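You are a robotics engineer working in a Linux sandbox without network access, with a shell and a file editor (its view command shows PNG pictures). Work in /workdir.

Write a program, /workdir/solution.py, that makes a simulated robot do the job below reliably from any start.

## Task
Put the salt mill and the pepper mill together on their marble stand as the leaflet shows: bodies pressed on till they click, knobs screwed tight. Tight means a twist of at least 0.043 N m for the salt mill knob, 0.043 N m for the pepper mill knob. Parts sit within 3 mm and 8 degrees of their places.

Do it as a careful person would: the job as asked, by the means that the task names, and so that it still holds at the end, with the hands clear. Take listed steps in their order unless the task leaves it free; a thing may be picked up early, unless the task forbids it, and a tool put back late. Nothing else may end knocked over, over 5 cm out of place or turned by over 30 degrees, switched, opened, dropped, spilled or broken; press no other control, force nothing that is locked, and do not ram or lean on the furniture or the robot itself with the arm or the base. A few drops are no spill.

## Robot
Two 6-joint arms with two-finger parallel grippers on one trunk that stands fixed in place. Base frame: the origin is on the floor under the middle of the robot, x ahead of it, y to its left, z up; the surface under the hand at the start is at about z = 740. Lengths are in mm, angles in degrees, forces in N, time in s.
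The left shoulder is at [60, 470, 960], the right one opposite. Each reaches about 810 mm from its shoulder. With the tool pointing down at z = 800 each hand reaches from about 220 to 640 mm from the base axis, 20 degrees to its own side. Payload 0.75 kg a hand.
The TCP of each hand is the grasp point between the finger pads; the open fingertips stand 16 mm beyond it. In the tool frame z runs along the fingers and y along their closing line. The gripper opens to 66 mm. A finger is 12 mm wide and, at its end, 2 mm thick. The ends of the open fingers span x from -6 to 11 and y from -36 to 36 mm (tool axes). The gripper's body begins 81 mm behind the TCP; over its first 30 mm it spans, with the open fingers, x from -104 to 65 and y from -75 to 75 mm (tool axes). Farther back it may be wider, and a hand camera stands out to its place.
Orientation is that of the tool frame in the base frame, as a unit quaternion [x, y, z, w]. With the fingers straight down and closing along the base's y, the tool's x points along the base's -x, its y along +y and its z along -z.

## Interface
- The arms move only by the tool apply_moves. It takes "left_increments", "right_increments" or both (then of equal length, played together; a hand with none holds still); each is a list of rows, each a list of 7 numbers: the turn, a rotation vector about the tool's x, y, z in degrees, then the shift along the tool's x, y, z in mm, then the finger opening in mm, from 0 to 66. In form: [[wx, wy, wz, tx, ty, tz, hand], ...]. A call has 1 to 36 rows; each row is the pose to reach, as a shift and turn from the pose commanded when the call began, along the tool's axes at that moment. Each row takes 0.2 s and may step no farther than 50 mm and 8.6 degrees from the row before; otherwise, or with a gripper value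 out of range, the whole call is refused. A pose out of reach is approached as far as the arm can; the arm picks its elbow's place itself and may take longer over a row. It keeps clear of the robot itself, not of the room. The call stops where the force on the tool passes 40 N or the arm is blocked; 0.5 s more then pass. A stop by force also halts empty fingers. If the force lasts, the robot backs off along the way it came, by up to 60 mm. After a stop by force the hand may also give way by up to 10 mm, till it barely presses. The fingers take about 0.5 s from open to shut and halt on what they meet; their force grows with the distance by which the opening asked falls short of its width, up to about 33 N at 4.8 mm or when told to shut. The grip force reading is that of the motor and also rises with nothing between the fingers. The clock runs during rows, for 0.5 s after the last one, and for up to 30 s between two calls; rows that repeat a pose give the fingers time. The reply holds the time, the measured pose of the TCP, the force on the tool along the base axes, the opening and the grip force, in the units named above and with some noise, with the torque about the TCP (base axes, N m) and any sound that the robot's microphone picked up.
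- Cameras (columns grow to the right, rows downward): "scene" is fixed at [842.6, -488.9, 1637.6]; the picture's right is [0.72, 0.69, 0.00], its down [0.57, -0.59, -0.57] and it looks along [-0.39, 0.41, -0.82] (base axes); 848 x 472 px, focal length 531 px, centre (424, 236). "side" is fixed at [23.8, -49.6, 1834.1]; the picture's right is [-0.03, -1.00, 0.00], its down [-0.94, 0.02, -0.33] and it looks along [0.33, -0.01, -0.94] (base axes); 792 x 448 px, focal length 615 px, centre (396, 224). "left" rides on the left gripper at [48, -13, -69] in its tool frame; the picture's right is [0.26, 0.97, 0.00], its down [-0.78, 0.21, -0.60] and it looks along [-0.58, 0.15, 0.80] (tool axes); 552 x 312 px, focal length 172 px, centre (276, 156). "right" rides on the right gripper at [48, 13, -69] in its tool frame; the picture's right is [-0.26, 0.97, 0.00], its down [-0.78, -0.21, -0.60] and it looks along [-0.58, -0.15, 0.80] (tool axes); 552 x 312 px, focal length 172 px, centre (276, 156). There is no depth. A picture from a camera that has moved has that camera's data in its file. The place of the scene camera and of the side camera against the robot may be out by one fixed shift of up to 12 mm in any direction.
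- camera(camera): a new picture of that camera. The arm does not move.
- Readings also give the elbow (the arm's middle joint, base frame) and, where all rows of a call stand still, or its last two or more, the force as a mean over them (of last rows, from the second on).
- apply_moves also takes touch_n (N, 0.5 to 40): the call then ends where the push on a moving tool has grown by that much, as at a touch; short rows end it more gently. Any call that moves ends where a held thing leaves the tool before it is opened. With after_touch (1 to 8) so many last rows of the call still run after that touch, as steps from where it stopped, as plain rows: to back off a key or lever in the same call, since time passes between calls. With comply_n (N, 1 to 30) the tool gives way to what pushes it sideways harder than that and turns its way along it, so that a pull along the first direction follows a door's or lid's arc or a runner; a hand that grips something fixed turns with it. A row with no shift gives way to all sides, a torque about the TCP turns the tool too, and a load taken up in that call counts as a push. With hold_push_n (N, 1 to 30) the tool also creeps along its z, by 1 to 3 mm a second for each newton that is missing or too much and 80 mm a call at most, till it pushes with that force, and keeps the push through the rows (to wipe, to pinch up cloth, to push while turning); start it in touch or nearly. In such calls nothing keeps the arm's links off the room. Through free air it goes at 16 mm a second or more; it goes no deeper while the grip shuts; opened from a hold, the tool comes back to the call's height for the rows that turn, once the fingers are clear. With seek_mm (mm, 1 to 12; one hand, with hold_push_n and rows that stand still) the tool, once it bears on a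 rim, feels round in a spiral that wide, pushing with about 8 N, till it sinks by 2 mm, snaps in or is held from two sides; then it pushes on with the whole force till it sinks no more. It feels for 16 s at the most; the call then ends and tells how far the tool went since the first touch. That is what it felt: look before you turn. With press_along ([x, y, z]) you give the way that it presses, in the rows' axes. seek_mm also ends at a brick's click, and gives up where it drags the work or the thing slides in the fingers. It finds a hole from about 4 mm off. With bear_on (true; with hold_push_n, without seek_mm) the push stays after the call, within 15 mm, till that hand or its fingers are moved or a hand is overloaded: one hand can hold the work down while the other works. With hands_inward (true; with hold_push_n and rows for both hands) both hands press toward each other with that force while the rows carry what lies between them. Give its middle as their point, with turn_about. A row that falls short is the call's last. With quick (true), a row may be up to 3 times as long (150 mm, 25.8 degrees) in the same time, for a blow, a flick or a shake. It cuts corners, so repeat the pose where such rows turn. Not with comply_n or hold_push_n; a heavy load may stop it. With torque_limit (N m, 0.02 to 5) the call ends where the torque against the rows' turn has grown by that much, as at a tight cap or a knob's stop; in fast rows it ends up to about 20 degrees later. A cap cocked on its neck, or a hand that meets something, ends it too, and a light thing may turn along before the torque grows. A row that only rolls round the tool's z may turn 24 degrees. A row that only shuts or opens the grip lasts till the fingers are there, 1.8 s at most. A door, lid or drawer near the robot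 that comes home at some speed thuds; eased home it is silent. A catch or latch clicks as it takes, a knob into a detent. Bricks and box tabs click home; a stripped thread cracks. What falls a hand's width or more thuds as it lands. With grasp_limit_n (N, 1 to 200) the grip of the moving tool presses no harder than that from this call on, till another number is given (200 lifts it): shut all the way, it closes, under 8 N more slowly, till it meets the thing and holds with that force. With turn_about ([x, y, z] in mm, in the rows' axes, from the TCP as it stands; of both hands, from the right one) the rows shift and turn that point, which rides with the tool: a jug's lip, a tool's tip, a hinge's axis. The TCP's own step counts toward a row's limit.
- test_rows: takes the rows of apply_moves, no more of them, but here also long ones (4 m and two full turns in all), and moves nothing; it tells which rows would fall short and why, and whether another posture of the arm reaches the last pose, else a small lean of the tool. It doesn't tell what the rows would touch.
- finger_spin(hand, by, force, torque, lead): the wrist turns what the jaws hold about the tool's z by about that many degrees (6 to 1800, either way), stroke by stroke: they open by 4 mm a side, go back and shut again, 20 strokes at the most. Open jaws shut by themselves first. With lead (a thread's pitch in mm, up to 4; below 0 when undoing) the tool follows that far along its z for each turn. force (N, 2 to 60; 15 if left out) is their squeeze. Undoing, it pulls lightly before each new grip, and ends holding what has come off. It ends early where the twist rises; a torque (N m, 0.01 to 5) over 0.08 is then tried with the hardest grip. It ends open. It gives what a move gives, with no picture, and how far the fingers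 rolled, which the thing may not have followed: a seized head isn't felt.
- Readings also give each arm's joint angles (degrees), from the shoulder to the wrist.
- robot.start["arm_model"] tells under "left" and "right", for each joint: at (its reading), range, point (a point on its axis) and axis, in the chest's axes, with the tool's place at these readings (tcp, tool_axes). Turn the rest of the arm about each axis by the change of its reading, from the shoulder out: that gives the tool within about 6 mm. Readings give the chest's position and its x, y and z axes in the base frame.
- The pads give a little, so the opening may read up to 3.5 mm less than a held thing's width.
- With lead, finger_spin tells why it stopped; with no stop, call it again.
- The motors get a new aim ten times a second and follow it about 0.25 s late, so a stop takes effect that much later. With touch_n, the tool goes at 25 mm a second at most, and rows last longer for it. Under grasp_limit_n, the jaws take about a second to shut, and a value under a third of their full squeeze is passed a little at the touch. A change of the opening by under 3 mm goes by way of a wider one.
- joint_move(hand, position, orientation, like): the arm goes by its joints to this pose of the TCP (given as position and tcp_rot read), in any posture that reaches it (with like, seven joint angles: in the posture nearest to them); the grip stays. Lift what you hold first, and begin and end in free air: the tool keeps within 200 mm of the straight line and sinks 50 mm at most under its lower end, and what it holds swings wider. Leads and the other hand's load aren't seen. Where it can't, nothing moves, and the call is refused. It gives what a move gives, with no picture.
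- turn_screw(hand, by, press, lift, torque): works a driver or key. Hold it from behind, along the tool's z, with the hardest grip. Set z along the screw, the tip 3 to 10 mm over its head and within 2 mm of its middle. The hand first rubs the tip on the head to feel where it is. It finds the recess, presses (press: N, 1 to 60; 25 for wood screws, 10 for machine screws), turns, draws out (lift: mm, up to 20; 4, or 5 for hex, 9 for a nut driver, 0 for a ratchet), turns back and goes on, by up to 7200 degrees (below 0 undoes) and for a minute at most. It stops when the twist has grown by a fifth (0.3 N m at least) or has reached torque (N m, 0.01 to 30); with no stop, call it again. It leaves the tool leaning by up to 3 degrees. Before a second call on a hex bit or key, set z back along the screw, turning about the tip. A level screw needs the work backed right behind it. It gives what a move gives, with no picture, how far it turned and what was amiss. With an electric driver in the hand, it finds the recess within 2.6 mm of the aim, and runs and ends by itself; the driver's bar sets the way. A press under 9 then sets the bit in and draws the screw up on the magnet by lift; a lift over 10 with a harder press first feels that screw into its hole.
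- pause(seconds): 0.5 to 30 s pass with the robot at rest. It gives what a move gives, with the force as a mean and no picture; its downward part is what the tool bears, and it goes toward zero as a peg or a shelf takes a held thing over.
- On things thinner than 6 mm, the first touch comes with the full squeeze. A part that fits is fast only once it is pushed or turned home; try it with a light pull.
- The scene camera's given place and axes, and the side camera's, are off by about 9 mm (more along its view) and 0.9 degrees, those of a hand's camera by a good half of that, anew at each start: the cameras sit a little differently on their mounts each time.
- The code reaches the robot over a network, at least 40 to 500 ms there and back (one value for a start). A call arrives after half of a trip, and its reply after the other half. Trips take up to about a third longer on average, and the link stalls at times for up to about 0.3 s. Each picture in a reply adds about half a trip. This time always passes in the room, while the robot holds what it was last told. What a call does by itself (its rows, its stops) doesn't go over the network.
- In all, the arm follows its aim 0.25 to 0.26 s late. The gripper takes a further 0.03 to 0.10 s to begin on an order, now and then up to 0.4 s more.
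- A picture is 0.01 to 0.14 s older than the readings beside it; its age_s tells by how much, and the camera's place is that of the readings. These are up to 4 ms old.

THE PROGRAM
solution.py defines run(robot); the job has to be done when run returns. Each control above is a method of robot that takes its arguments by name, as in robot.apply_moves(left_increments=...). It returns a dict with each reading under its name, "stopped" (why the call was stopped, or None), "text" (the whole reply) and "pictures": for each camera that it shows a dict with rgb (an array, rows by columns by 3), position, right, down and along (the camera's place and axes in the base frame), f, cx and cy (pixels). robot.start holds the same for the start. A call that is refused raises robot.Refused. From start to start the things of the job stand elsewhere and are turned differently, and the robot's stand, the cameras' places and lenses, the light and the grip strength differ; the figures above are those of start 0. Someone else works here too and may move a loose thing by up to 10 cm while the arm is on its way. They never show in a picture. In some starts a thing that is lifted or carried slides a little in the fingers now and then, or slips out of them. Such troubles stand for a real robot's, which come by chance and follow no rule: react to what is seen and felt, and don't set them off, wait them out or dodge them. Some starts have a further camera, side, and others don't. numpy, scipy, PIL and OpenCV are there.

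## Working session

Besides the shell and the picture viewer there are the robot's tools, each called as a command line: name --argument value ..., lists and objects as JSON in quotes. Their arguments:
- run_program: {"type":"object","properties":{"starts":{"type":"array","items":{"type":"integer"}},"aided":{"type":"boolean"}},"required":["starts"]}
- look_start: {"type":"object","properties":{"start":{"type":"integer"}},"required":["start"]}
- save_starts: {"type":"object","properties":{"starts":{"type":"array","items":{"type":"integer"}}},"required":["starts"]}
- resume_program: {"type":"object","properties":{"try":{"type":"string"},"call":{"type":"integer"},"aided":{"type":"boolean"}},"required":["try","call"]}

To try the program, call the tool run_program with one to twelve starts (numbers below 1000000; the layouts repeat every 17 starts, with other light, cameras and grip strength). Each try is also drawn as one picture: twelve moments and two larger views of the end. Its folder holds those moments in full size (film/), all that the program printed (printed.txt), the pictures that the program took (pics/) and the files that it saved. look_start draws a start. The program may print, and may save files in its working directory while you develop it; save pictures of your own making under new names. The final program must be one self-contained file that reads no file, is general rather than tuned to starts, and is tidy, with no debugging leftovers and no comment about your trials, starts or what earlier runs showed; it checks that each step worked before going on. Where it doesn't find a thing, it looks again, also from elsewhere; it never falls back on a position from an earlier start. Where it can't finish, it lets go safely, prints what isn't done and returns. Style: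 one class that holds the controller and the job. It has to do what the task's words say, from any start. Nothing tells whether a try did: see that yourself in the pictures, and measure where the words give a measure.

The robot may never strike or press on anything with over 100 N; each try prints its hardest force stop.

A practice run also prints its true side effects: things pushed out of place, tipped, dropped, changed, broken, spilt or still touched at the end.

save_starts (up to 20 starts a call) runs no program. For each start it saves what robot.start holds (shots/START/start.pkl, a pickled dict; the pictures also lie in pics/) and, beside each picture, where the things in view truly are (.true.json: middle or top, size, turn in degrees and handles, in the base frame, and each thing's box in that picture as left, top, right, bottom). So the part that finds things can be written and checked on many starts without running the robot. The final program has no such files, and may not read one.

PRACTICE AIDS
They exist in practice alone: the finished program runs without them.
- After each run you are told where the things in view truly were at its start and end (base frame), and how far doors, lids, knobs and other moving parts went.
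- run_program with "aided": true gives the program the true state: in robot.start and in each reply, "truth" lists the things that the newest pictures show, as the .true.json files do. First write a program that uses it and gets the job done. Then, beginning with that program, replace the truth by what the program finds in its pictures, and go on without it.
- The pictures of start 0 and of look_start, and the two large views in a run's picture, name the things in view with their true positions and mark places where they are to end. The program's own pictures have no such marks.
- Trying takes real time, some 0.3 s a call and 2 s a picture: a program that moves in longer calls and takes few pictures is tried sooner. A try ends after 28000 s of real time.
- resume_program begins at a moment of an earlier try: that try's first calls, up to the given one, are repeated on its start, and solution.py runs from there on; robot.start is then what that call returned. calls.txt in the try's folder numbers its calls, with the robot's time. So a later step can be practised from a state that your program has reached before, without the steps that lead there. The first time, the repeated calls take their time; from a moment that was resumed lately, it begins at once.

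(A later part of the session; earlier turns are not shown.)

```bash
cd /workdir/dev; cat src/e_see.py
```

```text
    # ------------------------------------------------------------ seeing

    def picture(self, arm):
        picture = self.robot.camera(camera=arm.side)["pictures"][arm.side]
        self.doubt(arm.tool, READING_SPREAD)
        view = new_view(picture["rgb"], float(picture["f"]), np.float32([picture["cx"], picture["cy"]]) - 0.5,
                        arm=arm, joints=arm.joints, width=arm.width)
        self.cover(view, self.arms)
        return view

    def cover(self, view, arms):
        """Notes where grippers stand in a picture, and how far off."""
        view.camera = self.frame(view.arm.camera)
        view.cover[:] = np.inf
        for arm in arms:
            own = arm is view.arm
            pieces = [finger for piece in FINGER for finger in both_fingers(piece, view.width if own else arm.width)]
            for piece in pieces + ([] if own else PALM):
                points = apply(invert(view.camera) @ self.frame(arm.tool), piece)
                if points[:, 2].min() > 5 or own:
                    hull = cv2.convexHull(np.round(project(view, points) * 4).astype(np.int32))
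                    layer = cv2.fillConvexPoly(np.zeros(view.cover.shape, np.uint8), hull, 1, shift=2)
                    layer = cv2.polylines(layer, [hull], True, 1, 4, shift=2) > 0
                    view.cover[layer] = np.minimum(view.cover[layer], 0 if own else points[:, 2].mean() - 25)

    def visible(self, view, form, local, but=None):
        """The edges of a shape that no gripper and no known thing hides."""
        edges = edges_of(view, form, local)
        depth = apply(local, form.middle)[2] if form.box is None else edges.points[:, 2]
        edges = keep(edges, in_sight(view, edges.pixels, depth) & (edges.points[:, 2] > 20))
        back, sight = invert(self.frame(view.arm.camera)), apply(local, form.middle)
        for other in self.things:
            place = back @ self.frame(other)
            if other is not but and other.kind in ("board", "stand"):
                eye, points = invert(place)[:3, 3], apply(invert(place), edges.points)
                level = points + (eye - points) * (points[:, 2:] / (points[:, 2:] - eye[2]))
                over = [(np.abs(some[:, :2]) < other.form.box[1, :2]).all(1) for some in (points, level)]
                edges = keep(edges, over[0] | ~over[1] | (points[:, 2] > 0))
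            if other is not but and other.form.solids and len(edges.own):
                middle = apply(place, other.form.middle)
                apart = np.arccos(np.clip(unit(middle) @ unit(sight), -1, 1))
                if apart < 1.3 * (other.form.size / norm(middle) + form.size / norm(sight)):
                    eye, points = invert(place)[:3, 3], apply(invert(place), edges.points)
                    hidden = [blocks(solid, eye - at, points - at) for at, solid in other.form.solids]
                    edges = keep(edges, ~np.any(hidden, 0))
        return edges

    def fit_edges(self, view, node, form, local, spread, steps):
        """Fits a shape to a picture, near a pose in the camera's axes. Gives the match and what it tells."""
        edges, depth = self.visible(view, form, local, node), apply(local, form.middle)[2]
        if len(edges.own) < 10:
            return None
        if steps is None:
            field, codes = detail(view).field, doubled(edges.across)
        else:
            field = np.dstack([cv2.Sobel(steps, cv2.CV_32F, 1, 0), cv2.Sobel(steps, cv2.CV_32F, 0, 1)])
            codes = -edges.across
        field = field * (view.cover > depth)[..., None]
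        step = best_step(view, field, edges.points, codes, point_rates(edges, local), spread, self.random)
        unsure = (form.middle - invert(local)[:3, 3]) * SIZE_SPREAD / form.size * (node.kind in PARTS)
        for window in (2.5, 1.5):
            edges = self.visible(view, form, local @ twist(step), node)
            if len(edges.own) < 10:
                return None
            rates = pixel_rates(view, edges.points, point_rates(edges, local @ twist(step)))
            rates = (edges.across[..., None] * rates).sum(1)
            offsets, weights = find_edges(view, edges, window)
            offsets += rates @ step
            for width in (0.6 * window, 0.4 * window, 0.4 * window):
                trust = weights / (1 + ((offsets - rates @ step) / width) ** 2) ** 2
                information, pull = weigh_edges(rates, edges.across, offsets, trust, unsure)
                step = spread @ np.linalg.solve(np.eye(6) + information @ spread, pull)
        return Record(match=trust.mean() * (1.4 if form.coiled else 1), information=information, pull=pull)

    def track(self, view, node, form=None, steps=None, least=0.22):
        """Fits a node's edges to a picture and, if they match, takes that in.

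        With steps, an image in which the shape is brighter than its ground, the first search uses that.
        Gives the match, from 0 to 1, or None if too little of the node is in sight.
        """
        form = form or node.form
        local, slope = self.relation(node, view.arm.camera)
        middle = apply(local, form.middle)
        beside = np.any(np.abs(middle[:2]) > middle[2] * view.centre / view.focal + 2 * form.size)
        if beside or middle[2] < 30 or form.coiled and middle[2] > 195:
            return None
        fits = [self.fit_edges(view, node, variant, local, slope @ self.cov @ slope.T, steps)
                for variant in {"shaft": SHAFTS, "spring": COILS}.get(node.kind, [form])]
        best = max(filter(None, fits), key=lambda fit: fit.match, default=None)
        if best and best.match > least:
            self.absorb(slope, best.information, best.pull)
        return best and best.match

    def recapture(self, view, thing, nodes):
        """Tracks a thing again, allowing that some nodes are farther off than was thought, if it then matches well."""
        before = self.cov.copy()
        for node in nodes:
            self.doubt(node, [2, 2, 2, 0.3, 0.3, 0.3])
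        match = self.track(view, thing, least=0.38) or 0
        if match <= 0.38:
            self.cov = before
        return match * (match > 0.38)

    def showing(self, view, thing):
        """How many points on a thing's edges are in sight."""
        return len(self.visible(view, thing.form, invert(view.camera) @ self.frame(thing), thing).own)

    # ------------------------------------------------------------ calibrating

    def new_thing(self, kind, frame, spread, mill=None):
        """Adds a thing, or puts back one that was lost, with all that stands on it."""
        thing = next((lost for lost in self.lost if (lost.kind, lost.mill) == (kind, mill)), None)
        if thing:
            self.reset(thing, None, frame, spread)
        else:
            thing = self.new_node(kind, None, frame, spread, form=SHAPES[kind], mill=mill, handled=False)
        thing.fitted, thing.confirmed, thing.merit, thing.turns = False, False, 1, 0
        self.things += [thing] + [other for other in self.lost if other.parent is thing]
        self.lost = [other for other in self.lost if other is not thing and other.parent is not thing]
        return thing

    def lose(self, thing):
        """Notes that a thing is no longer where it was."""
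        self.attach(thing, None)
        self.lost += [other for other in self.things if other is thing or other.parent is thing]
        self.things = [other for other in self.things if other is not thing and other.parent is not thing]

    def miss(self, thing, trouble):
        """Fails, noting that a thing was looked or felt for in vain."""
        self.misses.append((thing.kind, self.frame(thing)[:3, 3]))
        self.lose(thing)
        raise RuntimeError(f"the {thing.kind} {trouble}")

    def all_of(self, kind):
        return [thing for thing in self.things if thing.kind == kind]

    def revisit(self, views):
        """Goes through earlier pictures, each with its arm as it was then."""
        now = [arm.joints for arm in self.arms]
        for view in views:
            self.read_joints(view.arm, view.joints)
            yield view
            view.camera = self.frame(view.arm.camera)
        for arm, joints in zip(self.arms, now):
            self.read_joints(arm, joints)

    def find_fingers(self, arm, views):
        """Places a camera on its hand by the fingers, which stay dark where the rest changes."""
        brightest = np.sort([view.rgb for view in views], 0)[-3:].mean(0)
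        view = new_view(brightest, views[0].focal, views[0].centre, arm=arm)
        view.noise = views[0].noise
        if (self.track(view, arm.tool, finger_shape(views[0].width), -detail(view).image[..., 0], 0.5) or 0) < 0.5:
            raise RuntimeError(f"the {arm.side} camera does not show its fingers as expected")

    def on_plane(self, view, height, step):
        """Where a level grid over the work area lies in a picture, and which of its points are seen."""
        x, y = np.meshgrid(*(np.arange(low, high, step) for low, high in AREA), indexing="ij")
        points = apply(invert(view.camera), np.c_[x.ravel(), y.ravel(), np.full(x.size, height)]).reshape(*x.shape, 3)
        pixels = project(view, points)
        return pixels, in_sight(view, pixels, points[..., 2]) & (points[..., 2] > 20) & (norm(points) < 520)

    def find_boards(self, views):
        """The two boards are the large patches that are redder than the table and as bright."""
        votes, counts = 0, 0.5
        for view in views:
            pixels, seen = self.on_plane(view, BOARD_TOP, 4)
            light, red = np.moveaxis(lookup(detail(view).image, pixels)[..., :2], -1, 0)
            bright = seen & (light > np.percentile(light[seen], 75) - 0.45)
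            view.table_red = np.percentile(red[bright], 15)
            votes, counts = votes + (bright & (lookup(wood(view), pixels) > 0.1)), counts + seen
        patches = cv2.morphologyEx((votes / counts > 0.4).astype(np.uint8), cv2.MORPH_OPEN, np.ones((7, 7)))
        for contour in cv2.findContours(patches, cv2.RETR_EXTERNAL, cv2.CHAIN_APPROX_NONE)[0]:
            corners = cv2.boxPoints(cv2.minAreaRect(contour))[:, ::-1] * 4 + AREA[:, 0]
            short, long = sorted(np.diff(corners[:3], axis=0), key=norm)
            if abs(norm(long) - 270) < 55 and abs(norm(short) - 240) < 55:
                frame = pose([*corners.mean(0), BOARD_TOP], about(2, np.arctan2(long[1], long[0]) / RAD))
                self.new_thing("board", frame, [15, 15, 0.2, 0.1, 0.1, 6])

    def calibrate(self, views):
        """Learns the arms' and cameras' errors from the fingers and the boards."""
        for arm in self.arms:
            self.find_fingers(arm, [view for view in views if view.arm is arm])
        for view in self.revisit(views):
            self.cover(view, [view.arm])
        self.find_boards(views)
        if not self.all_of("board"):
            raise RuntimeError("the boards are not in sight")
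        pairs = [(view, board) for view in views for board in self.all_of("board")]
        pairs.sort(key=lambda pair: -self.showing(*pair))
        for _ in range(2):
            for view, (_, board) in zip(self.revisit([view for view, _ in pairs]), pairs):
                self.track(view, board, steps=wood(view), least=0.35)
        for board, (kind, ahead) in itertools.product(self.all_of("board"), FITTINGS.items()):
            place = pose([0, ahead * np.sign(board.local[0, 1]), 0])
            self.reset(self.new_thing(kind, place, np.zeros(6)), board, place, np.zeros(6))

    # ------------------------------------------------------------ finding

    def clearance_from(self, thing, points):
        """Distance of points from a thing's box or bounding cylinder; below 0 inside it."""
        own, form = apply(invert(self.frame(thing)), points), thing.form
        if form.box is None:
            out = np.stack([norm(own[..., :2]) - np.interp(own[..., 2], *form.girth),
                            np.abs(own[..., 2] - form.height / 2) - form.height / 2], -1)
        else:
            out = np.abs(own - form.box.mean(0)) - (form.box[1] - form.box[0]) / 2
        return norm(np.maximum(out, 0)) + np.minimum(out.max(-1), 0)

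    def ground(self, places):
        """Height of the surface at some places, and how far each is from a step in it."""
        height, margin = np.full(len(places), TABLE), np.full(len(places), 99.0)
        for slab in self.all_of("board") + self.all_of("stand"):
            frame = self.frame(slab)
            out = (np.abs((places[:, :2] - frame[:2, 3]) @ frame[:2, :2]) - slab.form.box[1, :2]).max(1)
            height[out < 0], margin = frame[2, 3], np.minimum(margin, np.abs(out))
        return height, margin

    def unsettle(self, thing, shift, tip):
        """A resting thing may be off sideways by a shift, and be tipped by an angle if it is at an edge."""
        frame = self.frame(thing)
        middle, lying = apply(frame, thing.form.middle), lean(frame) > 70
        if tip and thing.kind != "shaft" and not (thing.handled and 3 < lean(frame) < 177):
            tip *= self.ground(middle[None])[1][0] < (thing.form.size if lying else thing.form.radius + 3)
        spread = [shift, shift, 0.3 + (tip > 0), 0.3 + tip, 0.3 + tip, 1 + 2 * lying]
        self.doubt(thing, spread, invert(frame) @ pose(middle))

    def resting(self, form, places, tilts):
        """Poses of a part with its middle over some places, tilted about level axes, on what lies there."""
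        sizes = norm(tilts)[:, None]
        tilts = unit(tilts) * np.select([sizes < 6, sizes > 172, np.abs(sizes - 90) < 25], [0, 180, form.lying], sizes)
        axes = turn(np.c_[tilts, np.zeros(len(tilts))])
        sine, cosine = norm(axes[:, :2, 2]), axes[:, 2, 2]
        corners = form.solids[0][1].corners
        lowest = (cosine[:, None] * corners[:, 1] - sine[:, None] * corners[:, 0]).min(1)
        origins = places - axes[:, :2, 2] * form.height / 2
        foot = origins + np.where((sine < 0.9)[:, None], unit(axes[:, :2, 2]) * form.radius * (sine > 0.1)[:, None],
                                  places - origins)
        return pose(np.c_[origins, self.ground(foot)[0] - lowest], axes)

    def explain(self, views, things):
        """Takes known things out of the pictures, so that the search for others ignores them."""
        for view in views:
            for thing in things:
                local = invert(view.camera) @ self.frame(thing)
                for corners in thing.form.hulls:
                    points = apply(local, corners)
                    if points[:, 2].min() > 10:
                        hull = cv2.convexHull(np.round(project(view, points) * 4).astype(np.int32))
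                        cv2.fillConvexPoly(view.free, hull, 0, shift=2)
                        cv2.polylines(view.free, [hull], True, 0, 3, shift=2)
            view.clues = {}

    def unexplained(self, views):
        """A 2 mm map of how far each place is from edges that run every way, as those of a part do."""
        total, count = 0, 0.5
        for view in views:
            field = detail(view).field * view.free[..., None]
            mixed = cv2.GaussianBlur(norm(field), (0, 0), 2.5) - norm(cv2.GaussianBlur(field, (0, 0), 2.5))
            pixels, seen = self.on_plane(view, BOARD_TOP + 4, 2)
            free = lookup(view.free, pixels) * seen
            total, count = total + lookup(mixed, pixels) * free, count + free
        return 2 * cv2.distanceTransform((total / count < 0.05).astype(np.uint8), cv2.DIST_L2, 3)

    def match(self, views, form, frames, blur):
        """How well a shape's edges show in the nearest pictures, at poses close to one another."""
        total, count = 0, 25 / (1 + blur) + np.zeros(len(frames))
        typical = frames[norm(frames[:, :3, 3] - frames[:, :3, 3].mean(0)).argmin()]
        backs = invert(np.array([view.camera for view in views]))
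        middles, used = apply(backs @ typical, form.middle), 0
        limits = middles[:, 2:] * views[0].centre / views[0].focal + form.size + 20
        facing = (middles[:, 2] > 50) & (np.abs(middles[:, :2]) < limits).all(1) & (norm(middles) < 480 + form.size)
        for i in np.flatnonzero(facing)[np.argsort(norm(middles[facing]))]:
            view = views[i]
            if used > 5 and form.box is None:
                break
            edges = edges_of(view, form, backs[i] @ typical, 2.5 + 2 * blur)
            rows = (backs[i, :3] @ frames).astype(np.float32).reshape(-1, 4)
            points = (rows[:, :3] @ edges.own.T.astype(np.float32) + rows[:, 3:]).reshape(len(frames), 3, -1)
            values = lookup(clues(view, form.coiled, blur), project(view, points.swapaxes(1, 2))) / np.float32(254)
            codes = doubled(edges.across)
            weights = np.c_[2 * codes, -codes.sum(1), np.zeros(len(codes))].astype(np.float32)
            shown = values[..., 2].mean(1)
            total += shown * (values.reshape(len(frames), -1) @ weights.ravel())
            count += shown * values[..., 2].sum(1)
            used += values[..., 2].mean() ** 3
        return total / count

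    def polish(self, views, kind, frames_of, guess, spread, blurs):
        """Improves the numbers that give a pose by trying others around them."""
        for blur in blurs:
            tries = guess + np.r_[0 * guess[None], self.random.standard_normal((100, len(guess))) * spread]
            frames = frames_of(tries)
            match = self.match(views, SHAPES[kind], frames, blur)
            guess, spread = tries[match.argmax()], spread * 0.6
        return Record(kind=kind, frame=frames[match.argmax()], match=match.max())

    def candidates(self, views, kind, distance, tilts, rest=None):
        """The best poses of a round shape among the places that are still unexplained, and where one was lost."""
        def frames_of(tries):
            if rest is not None:
                return pose(np.c_[tries[:, :2], np.full(len(tries), rest)])
            return self.resting(form, tries[:, :2], tries[:, 2:])

        form = SHAPES[kind]
        step = float(np.clip(form.size / 6, 2.5, 5)) if rest is None else 3.0
        places = np.stack(grid(*(np.arange(low, high - 2, step) for low, high in AREA)), 1)
        cells = ((places - AREA[:, 0]) / 2).astype(int)
        likely = distance[cells[:, 0], cells[:, 1]] < 0.55 * form.size
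        for thing in self.lost:
            if thing.kind == kind:
                likely |= norm(places - apply(self.frame(thing), form.middle)[:2]) < 15
        places = places[likely]
        tiles = np.unique(places // 100, axis=0, return_inverse=True)[1].ravel()
        rows, found = [np.zeros((0, 5))], []
        for tile in np.unique(tiles):
            for tilt in tilts:
                here = places[tiles == tile]
                if 5 < norm(tilt) < 70:
                    here = here[self.ground(here)[1] < form.radius + 2]
                if len(here):
                    guesses = np.c_[here, np.tile(tilt, (len(here), 1))]
                    rows.append(np.c_[guesses, self.match(views, form, frames_of(guesses), 1 if step < 4 else 2)])
        rows = np.concatenate(rows)
        for low, high in ((0, 5), (5, 70), (70, 120), (120, 181)):
            alike = rows[(norm(rows[:, 2:4]) >= low) & (norm(rows[:, 2:4]) < high)]
            for _ in range(14):
                if len(alike) and alike[:, 4].max() > 0.07:
                    guess = alike[alike[:, 4].argmax(), :4]
                    alike = alike[norm(alike[:, :2] - guess[:2]) > 0.8 * form.size]
                    spread = np.array([0.6 * step] * 2 + [8.0 * (low > 0)] * 2)
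                    found.append(self.polish(views, kind, frames_of, guess, spread, (1, 1, 1, 0, 0)))
        return found

    def tone(self, views, frame, radius, height):
        """Mean brightness and colour, against the table's, on a circle round the z of a pose."""
        circle = about(2, np.arange(0, 360, 15))[:, :, 0] * radius + UP * height
        values = []
        for view in views:
            points = apply(invert(view.camera) @ frame, circle)
            pixels = project(view, points)
            seen = (lookup(view.free, pixels[None])[0] > 0) & (points[:, 2] > 50) & (norm(points) < 480)
            values += list(logged(lookup(view.rgb, pixels[None])[0][seen]) - view.table)
        return np.mean(values or [np.zeros(3)], 0)

    def leaflet_candidates(self, views):
        def frames_of(tries):
            return pose(np.c_[tries[:, :2], np.full(len(tries), TABLE + 1.5)],
                        about(2, tries[:, 2]) @ about(1, LEAFLET_LEAN))

        form, found = SHAPES["leaflet"], []
        for heading in range(-12, 13, 4):
            tries = np.stack(grid(np.arange(480.0, 780, 5), np.arange(-240, 240, 6), [heading]), 1)
            guess = tries[self.match(views, form, frames_of(tries), 2).argmax()]
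            found.append(self.polish(views, "leaflet", frames_of, guess, np.array([4, 4, 2.0]), (2, 1, 1, 0)))
        return found

    def stand_candidates(self, views, distance):
        """Poses of the stand from pairs of seats, of which that of the salt mill is the brighter."""
        def frames_of(tries):
            return pose(np.c_[tries[:, :2], np.full(len(tries), STAND_TOP)], about(2, tries[:, 2]))

        seat, found = SHAPES["seat"], []
        seats = self.candidates(views, "seat", distance, STANDING[:1], STAND_TOP)
        for first in sorted(seats, key=lambda fit: -fit.match)[:5]:
            others = first.frame @ pose(about(2, np.arange(0, 360, 0.5)) @ (SEATS["pepper"] - SEATS["salt"]))
            pair = [first.frame, others[self.match(views, seat, others, 1).argmax()]]
            pepper, salt = (frame[:3, 3] for frame in sorted(pair, key=lambda at: self.tone(views, at, 29.4, 5)[0]))
            heading = np.arctan2(*(pepper - salt)[1::-1]) / RAD
            guess = np.r_[(salt - about(2, heading) @ SEATS["salt"])[:2], heading]
            found.append(self.polish(views, "stand", frames_of, guess, np.ones(3), (1, 0, 0)))
        return found

    def shaft_candidates(self, views):
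        """Poses of shafts that stand in the boards' sockets."""
        def frames_of(tries):
            return pose(np.c_[tries, np.full(len(tries), BOARD_TOP + 2)])

        return [self.polish(views, "shaft", frames_of, self.frame(socket)[:2, 3], np.full(2, 3.0), (1, 1, 0, 0))
                for socket in self.all_of("socket")]

    def thing(self, kind, mill=None):
        return next((thing for thing in self.things if (thing.kind, thing.mill) == (kind, mill)), None)

    def missing(self):
        """Kind and mill of each thing whose place is not known."""
        wanted = [("leaflet", None), ("stand", None)] + [(kind, mill) for kind in TONES for mill in SEATS]
        riding = [(thing.kind, thing.mill) for thing in self.lost if thing.parent]
        return [name for name in wanted if not self.thing(*name) and name not in riding]

    def merit(self, views, fit, mill):
        """How likely a fit is to be that mill's part, by its edges, its colour, how it lies and any misses there."""
        if mill is None:
            return fit.match - 0.35
        circle, *tones = TONES[fit.kind]
        light, yellow = self.tone(views, fit.frame, *circle)[[0, 2]] - tones[list(SEATS).index(mill)]
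        own_side = 1e-5 * fit.frame[1, 3] * (1 if mill == "salt" else -1)
        chance = (0.17 if fit.kind == "spring" else 0.25) + (0.15 if fit.kind == "shaft" else 0.04) * (lean(fit.frame) > 1)
        merit = fit.match - chance + own_side - max(abs(light) - 0.27, 0) - 2 * max(abs(yellow) - 0.11, 0)
        return merit * 0.5 ** sum(kind == fit.kind and norm(fit.frame[:3, 3] - at) < 40 for kind, at in self.misses)

    def room_for(self, fit):
        """Whether a fit is clear of the things that are known; only a dropped part can lie on the stand."""
        if fit.kind not in PARTS:
            return True
        axis = apply(fit.frame, np.outer([0.4, 1, 1.6], SHAPES[fit.kind].middle))
        for thing in self.things:
            if thing.kind in PARTS and self.clearance_from(thing, axis).min() < 2:
                return False
            if thing.kind == "stand" and not self.dropped(fit.kind):
                if self.clearance_from(thing, np.r_[axis[1, :2], BOARD_TOP]) < 0:
                    return False
        return True

    def dropped(self, kind):
        """Whether a part of this kind has been lost after a hand had taken it."""
        return any(thing.kind == kind and thing.handled and not thing.parent for thing in self.lost)

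    def choose(self, views, fits):
        """Adds, for the missing things, the fits that are best together and do not overlap."""
        options = [(self.merit(views, fit, mill), fit, mill) for fit in filter(self.room_for, fits)
                   for kind, mill in self.missing() if kind == fit.kind]
        options = [option for option in options if option[0] > 0]
        if not options:
            return
        merits, fits, mills = zip(*options)
        axes = np.array([apply(fit.frame, np.outer([0.4, 1, 1.6], SHAPES[fit.kind].middle)) for fit in fits])
        radii = np.array([getattr(SHAPES[fit.kind], "radius", 0) for fit in fits])
        gaps = norm(axes[:, None, :, None] - axes[None, :, None]).min((2, 3))
        rivals = np.eye(len(fits))[np.argwhere(np.triu(gaps < 0.8 * (radii[:, None] + radii), 1))].sum(1)
        namesakes = [[(fit.kind, mill) == name for fit, mill in zip(fits, mills)] for name in self.missing()]
        chosen = milp(-np.array(merits), integrality=1, constraints=LinearConstraint(np.r_[rivals, namesakes], ub=1)).x
        known = len(self.things)
        for i in np.flatnonzero(chosen > 0.5):
            thing = self.new_thing(fits[i].kind, fits[i].frame, np.zeros(6), mills[i])
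            thing.merit = merits[i]
            upset = thing.kind in PARTS and lean(thing.local) > 1
            self.unsettle(thing, 2, 3 * (upset or thing.kind == "shaft"))
        self.explain(views, self.things[known:])

    def find_things(self, views):
        """Searches the pictures for all that is missing, then fits the new things to them."""
        for view in views:
            view.free = cv2.erode(np.isinf(view.cover).astype(np.uint8), np.ones((3, 3)), borderValue=0)
            pixels, seen = self.on_plane(view, TABLE, 10)
            bare = logged(lookup(view.rgb, pixels)[seen])
            bare = bare[bare[:, 0] > np.percentile(bare[:, 0], 75) - 0.45]
            view.table = np.median(bare[bare[:, 1] < np.percentile(bare[:, 1], 10) + 0.06], 0)
        self.explain(views, [thing for thing in self.things if thing.kind not in ("board", "socket")])
        known, kinds = len(self.things), {kind for kind, _ in self.missing()}
        if "leaflet" in kinds:
            self.choose(views, self.leaflet_candidates(views))
        if "stand" in kinds:
            self.choose(views, self.stand_candidates(views, self.unexplained(views)))
        if "shaft" in kinds:
            self.choose(views, self.shaft_candidates(views))
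        self.explain(views, self.all_of("socket"))
        distance, fits = self.unexplained(views), []
        for kind, tilts in REST_TILTS.items():
            if kind in dict(self.missing()):
                tumbles = self.dropped(kind) and kind not in ("shaft", "ring", "spring")
                fits += self.candidates(views, kind, distance, np.r_[tilts, TUMBLED] if tumbles else tilts)
        self.choose(views, fits)
        for view in self.revisit(views):
            for thing in self.things[known:]:
                if not thing.parent:
                    self.track(view, thing)
        return [thing for thing in self.things[known:] if thing.kind in PARTS and not thing.parent]
```

```bash
cd /workdir/dev; sed -n 120,330p src/b_shape.py; cat /tmp/sa1.txt /tmp/sa2.txt; ls snap
```

```text
def outline(form, eye, gap):
    """Points on the edges that an eye sees of a shape, their tangents and their normals."""
    pieces = []
    if len(form.lines):
        start, end, outward, facing = np.moveaxis(form.lines, 1, 0)
        seen, way = ((eye - start) * facing).sum(1) >= 0, end - start
        line, share = spread_out(seen * np.minimum(norm(way) / gap, 30).astype(int))
        pieces.append(np.stack([start[line] + share[:, None] * way[line], unit(way)[line], outward[line]]))
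    if form.wire is not None:
        points, tangents = form.wire[:, ::round(gap / 0.4)]
        side = unit(np.cross(tangents, eye - points))
        pieces += [np.stack([points + 0.58 * way * side, tangents, way * side]) for way in (1, -1)]
    for place, solid in form.solids:
        pieces.append(lathe_outline(solid, eye - place, gap))
        pieces[-1][0] += place
    return np.concatenate(pieces, 1)


def blocks(solid, eye, points):
    """Which points a round solid hides from an eye, all in the solid's axes."""
    rays, far = unit(eye - points), norm(eye - points)
    middle, size = UP * solid.height / 2, np.hypot(solid.radius, solid.height / 2) + 1
    nearest = ((middle - points) * rays).sum(1)
    hidden = (norm(points + nearest[:, None] * rays - middle) < size) & (nearest > -size)
    if hidden.any():
        steps = nearest[hidden, None] + np.arange(-size, size, 1.8)
        inside = within(solid.husk, points[hidden, None] + steps[..., None] * rays[hidden, None])
        hidden[hidden] = (inside & (steps > 3) & (steps < far[hidden, None])).any(1)
    return hidden


def loft(*levels):
    """Corners of a convex piece of the gripper, from rectangles (z, x from, x to, y from, y to)."""
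    return np.array([(x, y, z) for z, *spans in levels for x in spans[:2] for y in spans[2:]], float)


def both_fingers(points, opening):
    """Points of the finger on the +y side, measured from its tip's inner face, for both fingers."""
    return [(points + [0, opening / 2, 0]) * [1, sign, 1] for sign in (1, -1)]


@functools.cache
def hand_skin(opening):
    """Points all over the gripper, and how much room each needs."""
    points = []
    for corners in [finger for piece in FINGER for finger in both_fingers(piece, opening)] + PALM:
        box, gap = corners.reshape(2, 2, 2, 3), 6 - 0.11 * corners[:, 2].mean()
        shares = np.array(grid(*(np.linspace(0, 1, int(norm(np.diff(box, axis=i)).max() / gap) + 2) for i in range(3))))
        shares = shares[:, (shares % 1 == 0).any(0)]
        points.append(np.einsum("in,jn,kn,ijkd->nd", *np.stack([1 - shares, shares], 1), box))
    points = np.concatenate(points)
    return points, np.clip(0.09 * (5 - points[:, 2]), 0, 10)


def finger_shape(opening):
    ends = both_fingers(FINGER_EDGES[:, :2], opening)
    return shape(lines=[np.concatenate([end, FINGER_EDGES[:, 2:] * [1, sign, 1]], 1)
                        for end, sign in zip(ends, (1, -1))])


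FINGER_EDGES = np.array([[(9.99, 2.48, 14.59), (16.6, 15.91, -17.55), (1, 1, 0.5), (0, 0, 0)],
                         [(8.0, 0.01, 15.64), (0.0, 0.04, 15.47), (0, -1, 1), (0, 0, 0)],
                         [(-1.08, 0.43, 11.7), (-20.68, 5.79, -41.38), (-1, -1, 0.3), (0, 0, 0)]])
FINGER = [loft((15.6, -0.5, 10, 0, 2.3), (-38, -20, 21, 5.4, 24)),
          loft((-38, -20, 21, 5.4, 24), (-48, -24, 30, 6.3, 25)),
          loft((-48, -24, 30, 6.3, 25), (-58, -24, 28, 7.3, 26)),
          loft((-58, -24, 22, 7.3, 26), (-72, -22, 22, 8, 27))]
PALM = [loft((-72, -20, 27, -76, 76), (-97, -20, 27, -76, 76)),
        loft((-84, -37, 10, -22, 22), (-130, -65, 30, -30, 30)),
        loft((-88, -106, -65, -24, 24), (-132, -115, -65, -24, 24)),
        loft((-62, 40, 65, -26, 26), (-94, 30, 65, -26, 26)),
        loft((-130, -34, 34, -34, 34), (-225, -34, 34, -34, 34))]
RAY_STEPS = np.array([1, 2, 3, 4.5, 6, 8, 10, 12, 14.5, 17, 20, 23, 26, 30, 34, 38, 43, 48, 54, 60, 68, 76, 86, 96])

# The shaft's rod is square, so its width depends on the side from which it is seen.
SHAFTS = [part((0, 0), (1.5, 0.4), (2.4, 1.8), (2.4, 8), (11.2, 8), (6.3, 21.5), (rod, 21.5), (rod, 136), (2.3, 140),
               (2.3, 154), (1.3, 155), (0, 155), lying=93.6) for rod in (3.0, 3.35, 3.7, 4.15)]
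SHAPES = {
    "foot": part((0, 0), (26.2, 0), (27, 1), (27, 11.8), (20.3, 11.8), (20.3, 18), (17.8, 18), (17.8, 10), (3.1, 10),
                 (3.1, 2), (0, 2)),
    "shaft": SHAFTS[2],
    "ring": part((12.7, 0.4), (16.8, 0.4), (17, 18), (12.7, 18)),
    "spring": part((0, 0), (6.1, 0), (6.1, 22), (0, 22), coiled=True),
    "body": part((21, 0), (26.5, 0), (26.4, 12), (25.3, 22), (23.1, 35), (21.2, 48), (21.3, 58), (22.3, 68),
                 (23.9, 79), (25.3, 88), (24.4, 100), (13.6, 99.8), (13.6, 30), (21, 20)),
    "bush": part((3.9, 0), (13.5, 0), (13.5, 7.3), (19, 7.3), (19, 16), (3.9, 16)),
    "top": part((3.2, 0), (22.3, 0), (23.7, 8), (25.6, 16), (25.3, 20), (24.1, 25.4), (21.2, 29.5), (15.1, 32.7),
                (8, 34), (3.2, 34)),
    "knob": part((0, 0), (6.9, 0), (6.9, 3.4), (8.3, 3.4), (8.3, 14.7), (7.8, 14.9), (5.5, 18.6), (0, 18.6)),
}
COILS = [coil(spin) for spin in range(0, 360, 45)]
SEATS = {"salt": np.array([-52.0, 6.4, 0.0]), "pepper": np.array([52.0, 6.4, 0.0])}
SEAT_RIM = lathe([(28, 2), (30.8, 2), (30.8, 4.9), (28, 4.9)])
SHAPES["stand"] = plate(199.4, 99.4, 17.5, 4, [(place, SEAT_RIM) for place in SEATS.values()])
SHAPES["socket"] = part((0, 0), (14, 0), (14, 9), (0, 9))
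SHAPES["peg"] = part((0, 0), (4.5, 0), (4.5, 10), (0, 10))
FITTINGS = {"socket": 82, "peg": -82}
SHAPES["seat"] = part(*SEAT_RIM.corners)
SHAPES["board"] = plate(270, 240, 12, 14)
SHAPES["leaflet"] = shape(lines=[[(0, -210, 0), (0, 210, 0), -UP, 0 * UP]]
                          + [[(0, y, 0), (0, y, 297), (0, y / 210, 0), 0 * UP] for y in (-210, 210)],
                          box=np.array([[0, -210, 0], [120, 210, 297]]))
LEAFLET_LEAN = 28.0
TABLE, BOARD_TOP, STAND_TOP = 740.0, 752.0, 758.0


# ---------------------------------------------------------------- pictures

def new_view(rgb, focal, centre, **more):
    """A picture with its lens. Its cover is the depth at which a gripper hides each pixel."""
    data = np.round(rgb).astype(np.uint8).tobytes()
    return Record(data=data, rgb=np.frombuffer(data, np.uint8).reshape(rgb.shape), focal=focal, centre=centre,
                  noise=develop(data, rgb.shape).noise, cover=np.full(rgb.shape[:2], np.inf, np.float16), **more)


def logged(rgb):
    """Colours as logarithmic brightness, redness and yellowness."""
    mix = np.float32([[1 / 3, 1 / 3, 1 / 3], [0.8, -0.8, 0], [0.3, 0.3, -0.6]])
    return np.log(rgb.astype(np.float32) + 25) @ mix.T


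@functools.lru_cache(maxsize=2)
def develop(data, size):
    image = cv2.GaussianBlur(logged(np.frombuffer(data, np.uint8).reshape(size)), (0, 0), 0.6)
    field, noise = edge_field(image)
    return Record(image=image, field=field, noise=noise)


def detail(view):
    """A view's logarithmic image and the field of its edges' directions."""
    return develop(view.data, view.rgb.shape)


def edge_field(image, noise=None):
    """The direction of the edges at each pixel, as long as they are clear, and the image's noise."""
    dx, dy = cv2.Sobel(image, cv2.CV_32F, 1, 0) / 8, cv2.Sobel(image, cv2.CV_32F, 0, 1) / 8
    xx, xy, yy = (cv2.GaussianBlur((a * b).sum(2), (0, 0), 0.6) for a, b in ((dx, dx), (dx, dy), (dy, dy)))
    noise = noise or float(np.sqrt(np.percentile((xx + yy)[:200:2, ::2], 35)))
    return np.dstack([xx - yy, 2 * xy]) / (xx + yy + (4 * noise) ** 2)[..., None], noise


def coil_field(view):
    """The edges of a view in which wire coils are solid and plain edges are gone."""
    disc, light = cv2.getStructuringElement(cv2.MORPH_ELLIPSE, (5, 5)), detail(view).image[..., 0].copy()
    busy = cv2.morphologyEx(light, cv2.MORPH_CLOSE, disc) - cv2.morphologyEx(light, cv2.MORPH_OPEN, disc)
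    return edge_field(np.dstack([cv2.GaussianBlur(np.minimum(4 * busy, 1), (0, 0), 0.8) / np.float32(1.414)] * 2),
                      0.025)[0]


def clues(view, coiled, blur):
    """What a search uses of a view, as bytes: the field of its edges where it is free, and where that is."""
    if (coiled, blur) not in view.clues:
        if blur:
            made = cv2.GaussianBlur(clues(view, coiled, 0), (0, 0), blur)
        else:
            field = coil_field(view) if coiled else detail(view).field
            made = np.round(127 + 127 * np.dstack([field, np.ones_like(field)])).astype(np.uint8) * view.free[..., None]
            view.clues.clear()
        view.clues[coiled, blur] = made
    return view.clues[coiled, blur]


def wood(view):
    """How much redder than the table a view is."""
    return np.clip(detail(view).image[..., 1] - view.table_red, 0.04, 0.16)


def project(view, points):
    """Pixels of points given in the camera's axes."""
    scale = view.focal / np.maximum(points[..., 2], 3.0)
    return np.stack([view.centre[0] + points[..., 0] * scale, view.centre[1] + points[..., 1] * scale], -1)


def lookup(image, pixels):
    """An image's values at pixels; zero outside it."""
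    flat = np.ascontiguousarray(pixels.reshape(-1, pixels.shape[-2], 2), np.float32)
    values = cv2.remap(image, flat, None, cv2.INTER_LINEAR, borderMode=cv2.BORDER_CONSTANT)
    return values.reshape(pixels.shape[:-1] + image.shape[2:])


def edges_of(view, form, local, spacing=2.5):
    """The edges that a shape with this pose in the camera's axes should make in a view."""
    middle = apply(local, form.middle)
    gap = spacing * max(middle[2], 60) / view.focal
    own, tangents, normals = outline(form, invert(local)[:3, 3], gap)
    points = apply(local, own)
    pixels = project(view, points)
    across = unit(project(view, points + 0.1 * tangents @ local[:3, :3].T) - pixels)[:, ::-1] * [1, -1]
    outward = project(view, points + 0.1 * normals @ local[:3, :3].T) - pixels
    across *= np.where((outward * across).sum(1) < 0, -1, 1)[:, None]
    return Record(own=own, points=points, pixels=pixels, across=across)


def keep(edges, chosen):
    return Record(**{name: values[chosen] for name, values in vars(edges).items()})


def in_sight(view, pixels, depth):
    """Which pixels lie in the picture with no gripper in front of that depth."""
    height, width = view.cover.shape
    column, row = np.moveaxis(np.round(np.clip(pixels, 0, [width - 1, height - 1])).astype(int), -1, 0)
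    inside = (column > 1) & (row > 1) & (column < width - 2) & (row < height - 2)
    return inside & (view.cover[row, column] > depth)


def point_rates(edges, local):
    """How the edges' points move before the camera with a small step of their shape (points, 3, 6)."""
    shifts = np.broadcast_to(local[:3, :3], (len(edges.own), 3, 3))
    return np.concatenate([shifts, np.cross(edges.own[:, None], shifts) * RAD], 2)

038_start35_188.pk
038_start35_290.pk
038_start35_300.pk
038_start35_310.pk
038_start35_320.pk
038_start40_1270.pk
038_start40_1279.pk
038_start40_502.pk
038_start40_505.pk
038_start40_510.pk
038_start40_520.pk
038_start40_576.pk
038_start40_582.pk
038_start48_1261.pk
038_start48_1262.pk
038_start48_179.pk
038_start48_259.pk
038_start48_519.pk
038_start48_523.pk
038_start48_739.pk
039_start108.ev
039_start108_204f.pk
039_start108_216p.pk
039_start108_253i.pk
039_start108_262f.pk
039_start108_276p.pk
039_start108_300i.pk
```

```bash
cd /workdir/dev; sed -n 95,210p src/a_geom.py | grep -v "^$" | head -150; cat snapall.py state.py; ps aux | grep snapall | head
```

```text
def unit(vectors):
    return vectors / (norm(vectors)[..., None] + 1e-12)
def lean(frame):
    """Angle between the z of a pose and the vertical."""
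    return np.arccos(np.clip(frame[..., 2, 2], -1, 1)) / RAD
def upright(frame):
    """The smallest rotation that stands the z of a pose upright."""
    return turn(unit(np.cross(frame[:3, 2] + [1e-9, 0, 0], UP)) * lean(frame))
def pointing(heading, tilt):
    """Tool axes with the fingers down, raised by the tilt towards the heading."""
    return about(2, heading) @ about(1, 180 - np.asarray(tilt, float))
def grid(*axes):
    """All combinations of some values, as one flat array for each."""
    return [a.ravel() for a in np.meshgrid(*axes, indexing="ij")]
# ---------------------------------------------------------------- arms
SHOULDERS = {"left": np.array([60.0, 470.0, 960.0]), "right": np.array([60.0, -470.0, 960.0])}
UPPER_ARM, FOREARM, HAND = 305.94, 300.0, 199.6
# Joints: waist, shoulder, elbow, forearm roll, wrist pitch, hand roll.
JOINT_LOW = np.array([-175, -92.7, -9.3, -175, -105, -175])
JOINT_HIGH = np.array([175, 81.3, 166.7, 175, 126, 175])
JOINT_ZERO = np.array([0, 11.31, -11.31, 0, 0, 0])
JOINT_SIGN = {"left": np.array([-1, 1, 1, -1, 1, -1]), "right": np.ones(6)}
def chain(side, joints):
    """Tool pose, the places of elbow and wrist, and the joints' axes."""
    waist, shoulder, elbow, roll, pitch, spin = np.moveaxis(joints, -1, 0)
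    base = about(2, waist)
    fore = base @ about(1, shoulder + elbow - 90) @ about(0, roll)
    axes = fore @ about(1, pitch) @ about(0, spin) @ about(1, 90)
    middle = SHOULDERS[side] + UPPER_ARM * (base @ about(1, shoulder))[..., 2]
    wrist = middle + FOREARM * fore[..., 0]
    hinges = [base[..., 2], base[..., 1], base[..., 1], fore[..., 0], fore[..., 1], axes[..., 2]]
    return Record(tool=pose(wrist + HAND * axes[..., 2], axes), elbow=middle, wrist=wrist,
                  hinges=np.stack(hinges, -2))
def jacobian(side, joints, point):
    """How a point on the tool shifts and the tool turns, in base axes, for a degree of each joint."""
    arm = chain(side, joints)
    pivots = np.array([SHOULDERS[side]] * 2 + [arm.elbow] + [arm.wrist] * 3)
    return np.vstack([np.cross(arm.hinges, point - pivots).T * RAD, arm.hinges.T])
def solve(side, tool, bend):
    """Joint angles for tool poses, with the wrist bent down (1) or up (-1), and the arm's stretch."""
    axes = tool[..., :3, :3]
    wrist = tool[..., :3, 3] - HAND * axes[..., 2] - SHOULDERS[side]
    out, height, stretch = norm(wrist[..., :2]), wrist[..., 2], norm(wrist)
    waist = np.arctan2(wrist[..., 1], wrist[..., 0]) / RAD
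    cosine = (UPPER_ARM ** 2 + stretch ** 2 - FOREARM ** 2) / (2 * UPPER_ARM * stretch)
    shoulder = np.arctan2(out, height) - np.arccos(np.clip(cosine, -1, 1))
    slope = np.arctan2(UPPER_ARM * np.cos(shoulder) - height, out - UPPER_ARM * np.sin(shoulder))
    m = about(1, -slope / RAD) @ about(2, -waist) @ axes @ about(1, -90)
    angles = [waist * RAD, shoulder, slope - shoulder + np.pi / 2,
              np.arctan2(bend * m[..., 1, 0], -bend * m[..., 2, 0]),
              bend * np.arccos(np.clip(m[..., 0, 0], -1, 1)),
              np.arctan2(bend * m[..., 0, 1], bend * m[..., 0, 2])]
    return np.stack(angles, -1) / RAD, stretch
def joint_lag(side, joints):
    """Reading less command of each joint, when it has risen and when it has fallen."""
    arm = chain(side, joints)
    out = about(2, joints[0])[:, 0]
    upper, fore, hand = np.sin(joints[1] * RAD), arm.hinges[3] @ out, arm.hinges[5] @ out
    shoulder, elbow = 0.35 * upper + 0.35 * fore + 0.1 * hand, 0.8 * fore + 0.2 * hand
    pitch, roll = 0.3 * np.cross(arm.hinges[5], -UP) @ arm.hinges[4:2:-1].T
    return np.array([[-0.1, 0.7 * shoulder - 0.14, 0.2 * elbow - 0.08, roll - 0.12, pitch - 0.07, -0.1],
                     [0.1, 3.4 * shoulder - 0.2, 0.8 * elbow, roll + 0.12, pitch + 0.07, 0.1]])
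def strain(joints, stretch):
    """How awkward a posture is; infinite if the arm cannot work in it."""
    room, pitch = np.minimum(joints - JOINT_LOW, JOINT_HIGH - joints).min(-1), joints[..., 4]
    cost = (np.maximum(stretch - 540, 0) / 40) ** 3 + (np.maximum(35 - np.abs(pitch), 0) / 12) ** 2
    cost += (np.maximum(18 - room, 0) / 10) ** 2 + 0.7 * (pitch < 0) + (joints[..., 3] / 110) ** 2
    return np.where((room > 3) & (stretch < 601) & (np.abs(pitch) > 12), cost, np.inf)
def swept(start, end):
    """The postures that an arm may pass between two others. A shoulder that rises trails behind."""
    shares = np.linspace(0, 1, int(norm((end - start) / [1.5, 1.5, 2, 5, 5, 8])) + 2)
    even, rise = start + np.outer(shares, end - start), start[1] - end[1]
    trail = np.minimum(rise * shares, (2.4 + 0.05 * rise) * (1 - shares))
    return np.r_[even + np.outer(trail, IS_SHOULDER), even] if rise > 0 else even
IS_SHOULDER = np.arange(6) == 1
LANDING_SPREAD = np.array([0.06, 0.11, 0.25, 0.25, 0.25, 0.25])
LAG_SPREAD = np.array([0.04, 0.25, 0.2, 0.1, 0.15, 0.1])
PLAY_LIMIT = np.array([0.4, 1.2, 0.8, 0.6, 0.6, 0.6])
JOINT_SPREAD = np.array([1.3, 0.7, 0.8, 2.3, 1.6, 2.3])
BASE_SPREAD = np.array([1.5, 1.5, 1.5, 0.35, 0.35, 0.1])
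FLEX_SPREAD = np.array([0.9, 0.9, 0.9, 0.2, 0.2, 0.2])
READING_SPREAD = np.array([0.15, 0.15, 0.15, 0.05, 0.05, 0.05])
FLEX_RANGE = np.array([60, 40, 40, 90, 90, 120])
MOUNT_SPREAD = np.array([3.2, 3.2, 7.5, 0.45, 0.45, 0.45])
def camera_pose(picture):
    axes = np.array([picture["right"], picture["down"], picture["along"]]).T
    return pose(picture["position"], Rotation.from_matrix(axes).as_matrix())
"""python snapall.py RUN : replays with the run's own code; snapshots after each pinch of a pick, at each fit/search; events of watches"""
from replay import *
import os,sys,re
run=sys.argv[1]; os.makedirs('/tmp/rp/'+run,exist_ok=True); os.chdir('/tmp/rp/'+run)
src=open(f'/workdir/runs/{run}/solution.py').read().replace("gate('take_stock'); gate('search')","")
G={'__name__':'old'}; exec(compile(src,'old','exec'),G); G['CAP']=1e9; J=G['MillJob']; EV=[]
r=Replay(run,int(sys.argv[2]) if len(sys.argv)>2 else 99999)
def snap(job,tag):
    for t in job.things+job.lost:
        for _,so in t.form.solids: so.outlines.clear()
    pickle.dump({k:v for k,v in vars(job).items() if k!='robot'},open(f'/workdir/dev/snap/{run}_{r.n}{tag}.pk','wb'))
    pickle.dump(EV,open(f'/workdir/dev/snap/{run}.ev','wb'))
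def wrap(name,before):
    f=getattr(J,name)
    def g(s,*a,**k):
        before(s,*a); return f(s,*a,**k)
    setattr(J,name,g)
def b_loosen(s,part,slack):
    if slack==2.0: EV.append((r.n,'picked',part.kind,part.mill)); snap(s,'p')
wrap('loosen',b_loosen)
wrap('watch',lambda s,arms,part,slack=.3:EV.append((r.n,'watch',[a.side for a in arms],slack)))
for n in 'thread','lower','let_go','inspect','twist_home','press': wrap(n,lambda s,*a,n=n:EV.append((r.n,n)))
for n in 'fit','search','tighten','inspect','relay': wrap(n,lambda s,*a,n=n:snap(s,n[0]))
G['TAP'][0]=tap=G['Tap'](r); job=J(tap)
try: job.run()
except (Halt,IndexError): pass
snap(job,'e'); print(run,'reached',r.n)
"""python state.py RUN n... : replays a run with its own code and saves the job's state at these calls; load(run,n) gives it with the present code"""
from replay import *
import os,copy,re
def save(run,ns):
    os.makedirs('/tmp/rp/'+run,exist_ok=True); os.chdir('/tmp/rp/'+run)
    G={'__name__':'old'}; exec(compile(open(f'/workdir/runs/{run}/solution.py').read(),'old','exec'),G)
    m=re.search(r'TEST (\w+) (\w+) (\d+)',open(f'/workdir/runs/{run}/trace.txt').read())
    G['my_test']=lambda:(m[1],m[2],int(m[3])) if m else None; G['CAP']=1e9
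    class R(Replay):
        def __getattr__(s,name):
            f=Replay.__getattr__(s,name)
            def g(**kw):
                if s.n in ns and not os.path.exists(f'/workdir/dev/snap/{run}_{s.n}.pk'):
                    for t in job.things+job.lost:
                        for _,so in t.form.solids: so.outlines.clear()
                    pickle.dump({k:v for k,v in vars(job).items() if k!='robot'},open(f'/workdir/dev/snap/{run}_{s.n}.pk','wb'))
                return f(**kw)
            return g
    r=R(run,max(ns)); G['TAP'][0]=tap=G['Tap'](r); job=G['MillJob'](tap)
    try: job.run()
    except Halt: pass
    print(run,'reached',r.n)
def load(run,n,upto=99999):
    j=MillJob.__new__(MillJob); vars(j).update(pickle.load(open(f'/workdir/dev/snap/{run}_{n}.pk','rb'))); j.robot=Replay(run,upto); j.robot.n=n
    for t in j.things+j.lost: t.form=SHAPES[t.kind]
    return j
if __name__=='__main__': save(sys.argv[1],list(map(int,sys.argv[2:])))
agent    10730  0.0  0.0   4320  2684 ?        S    11:07   0:00 grep snapall
```

```bash
cd /workdir/dev; sed -n 1,94p src/a_geom.py | head -70; cat tr2.py | head -40; ls /workdir/runs | tail -30
```

```text
"""Assembles a salt mill and a pepper mill on their marble stand.

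Lengths are in mm, angles in degrees, poses are 4 x 4 matrices in the base frame.

The hand cameras find the parts by their outlines. One Kalman filter holds the errors of the arms,
of the cameras and of every thing, so that each picture calibrates the robot and places the parts.
"""
import contextlib
import functools
import itertools
import math
import re
from types import SimpleNamespace as Record

import cv2
import numpy as np
from scipy.optimize import LinearConstraint, milp
from scipy.spatial import cKDTree
from scipy.spatial.transform import Rotation

RAD = np.pi / 180
UP = np.array([0.0, 0.0, 1.0])


# ---------------------------------------------------------------- poses

def turn(vector):
    """Rotation matrix of a rotation vector."""
    return Rotation.from_rotvec(np.asarray(vector, float) * RAD).as_matrix()


def turn_of(matrix):
    """Rotation vector of a rotation matrix."""
    return Rotation.from_matrix(matrix).as_rotvec() / RAD


def about(axis, angle):
    """Rotation matrices about the coordinate axis 0, 1 or 2."""
    angle = np.asarray(angle, float) * RAD
    i, j = (axis + 1) % 3, (axis + 2) % 3
    out = np.zeros(angle.shape + (3, 3))
    out[..., axis, axis] = 1
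    out[..., i, i] = out[..., j, j] = np.cos(angle)
    out[..., j, i] = np.sin(angle)
    out[..., i, j] = -out[..., j, i]
    return out


def pose(place=(0, 0, 0), axes=np.eye(3)):
    place = np.asarray(place, float)
    out = np.zeros(np.broadcast_shapes(place.shape[:-1], axes.shape[:-2]) + (4, 4))
    out[..., :3, :3], out[..., :3, 3], out[..., 3, 3] = axes, place, 1
    return out


def invert(frame):
    axes = np.swapaxes(frame[..., :3, :3], -1, -2)
    return pose(-(axes @ frame[..., :3, 3:])[..., 0], axes)


def apply(frame, points):
    """Points given in a frame (or in each of several), in the parent's coordinates."""
    points = np.asarray(points)
    if points.ndim == 1:
        return frame[..., :3, :3] @ points + frame[..., :3, 3]
    return points @ np.swapaxes(frame[..., :3, :3], -1, -2) + frame[..., None, :3, 3]


def shifted(frame, shift):
    """A pose moved along the base axes."""
"""compact trace: python tr2.py RUN [lo hi] [v]"""
import sys,re,glob
run=sys.argv[1]; f=f'/workdir/runs/{run}/trace.txt'; nums=[int(a) for a in sys.argv[2:] if a.isdigit()] or [0,99999]
for l in open(f):
    try: n=int(l[:4])
    except ValueError: print(l.rstrip()[:200]); continue
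    if not nums[0]<=n<=nums[1]: continue
    if 'v' in sys.argv: print(re.sub(' +',' ',re.sub(r'(?<!\d)0\.','.',l.rstrip()))[:330])
    elif re.search(r'^ *\d+ (fit|make_room|tighten|take_st|END|search)|!!|HEARD|STOPPED|REFUSED|found|relay|set_down|lose(?!_)',l) : print(re.sub(' +',' ',l.rstrip())[:200])
037_start2
037_start3
037_start4
037_start5
037_start8
037_start9
038_start34
038_start35
038_start37
038_start39
038_start40
038_start41
038_start42
038_start43
038_start47
038_start48
038_start49
038_start50
039_start103
039_start105
039_start107
039_start108
039_start109
039_start110
039_start111
039_start113
039_start114
039_start115
039_start116
039_start117
```

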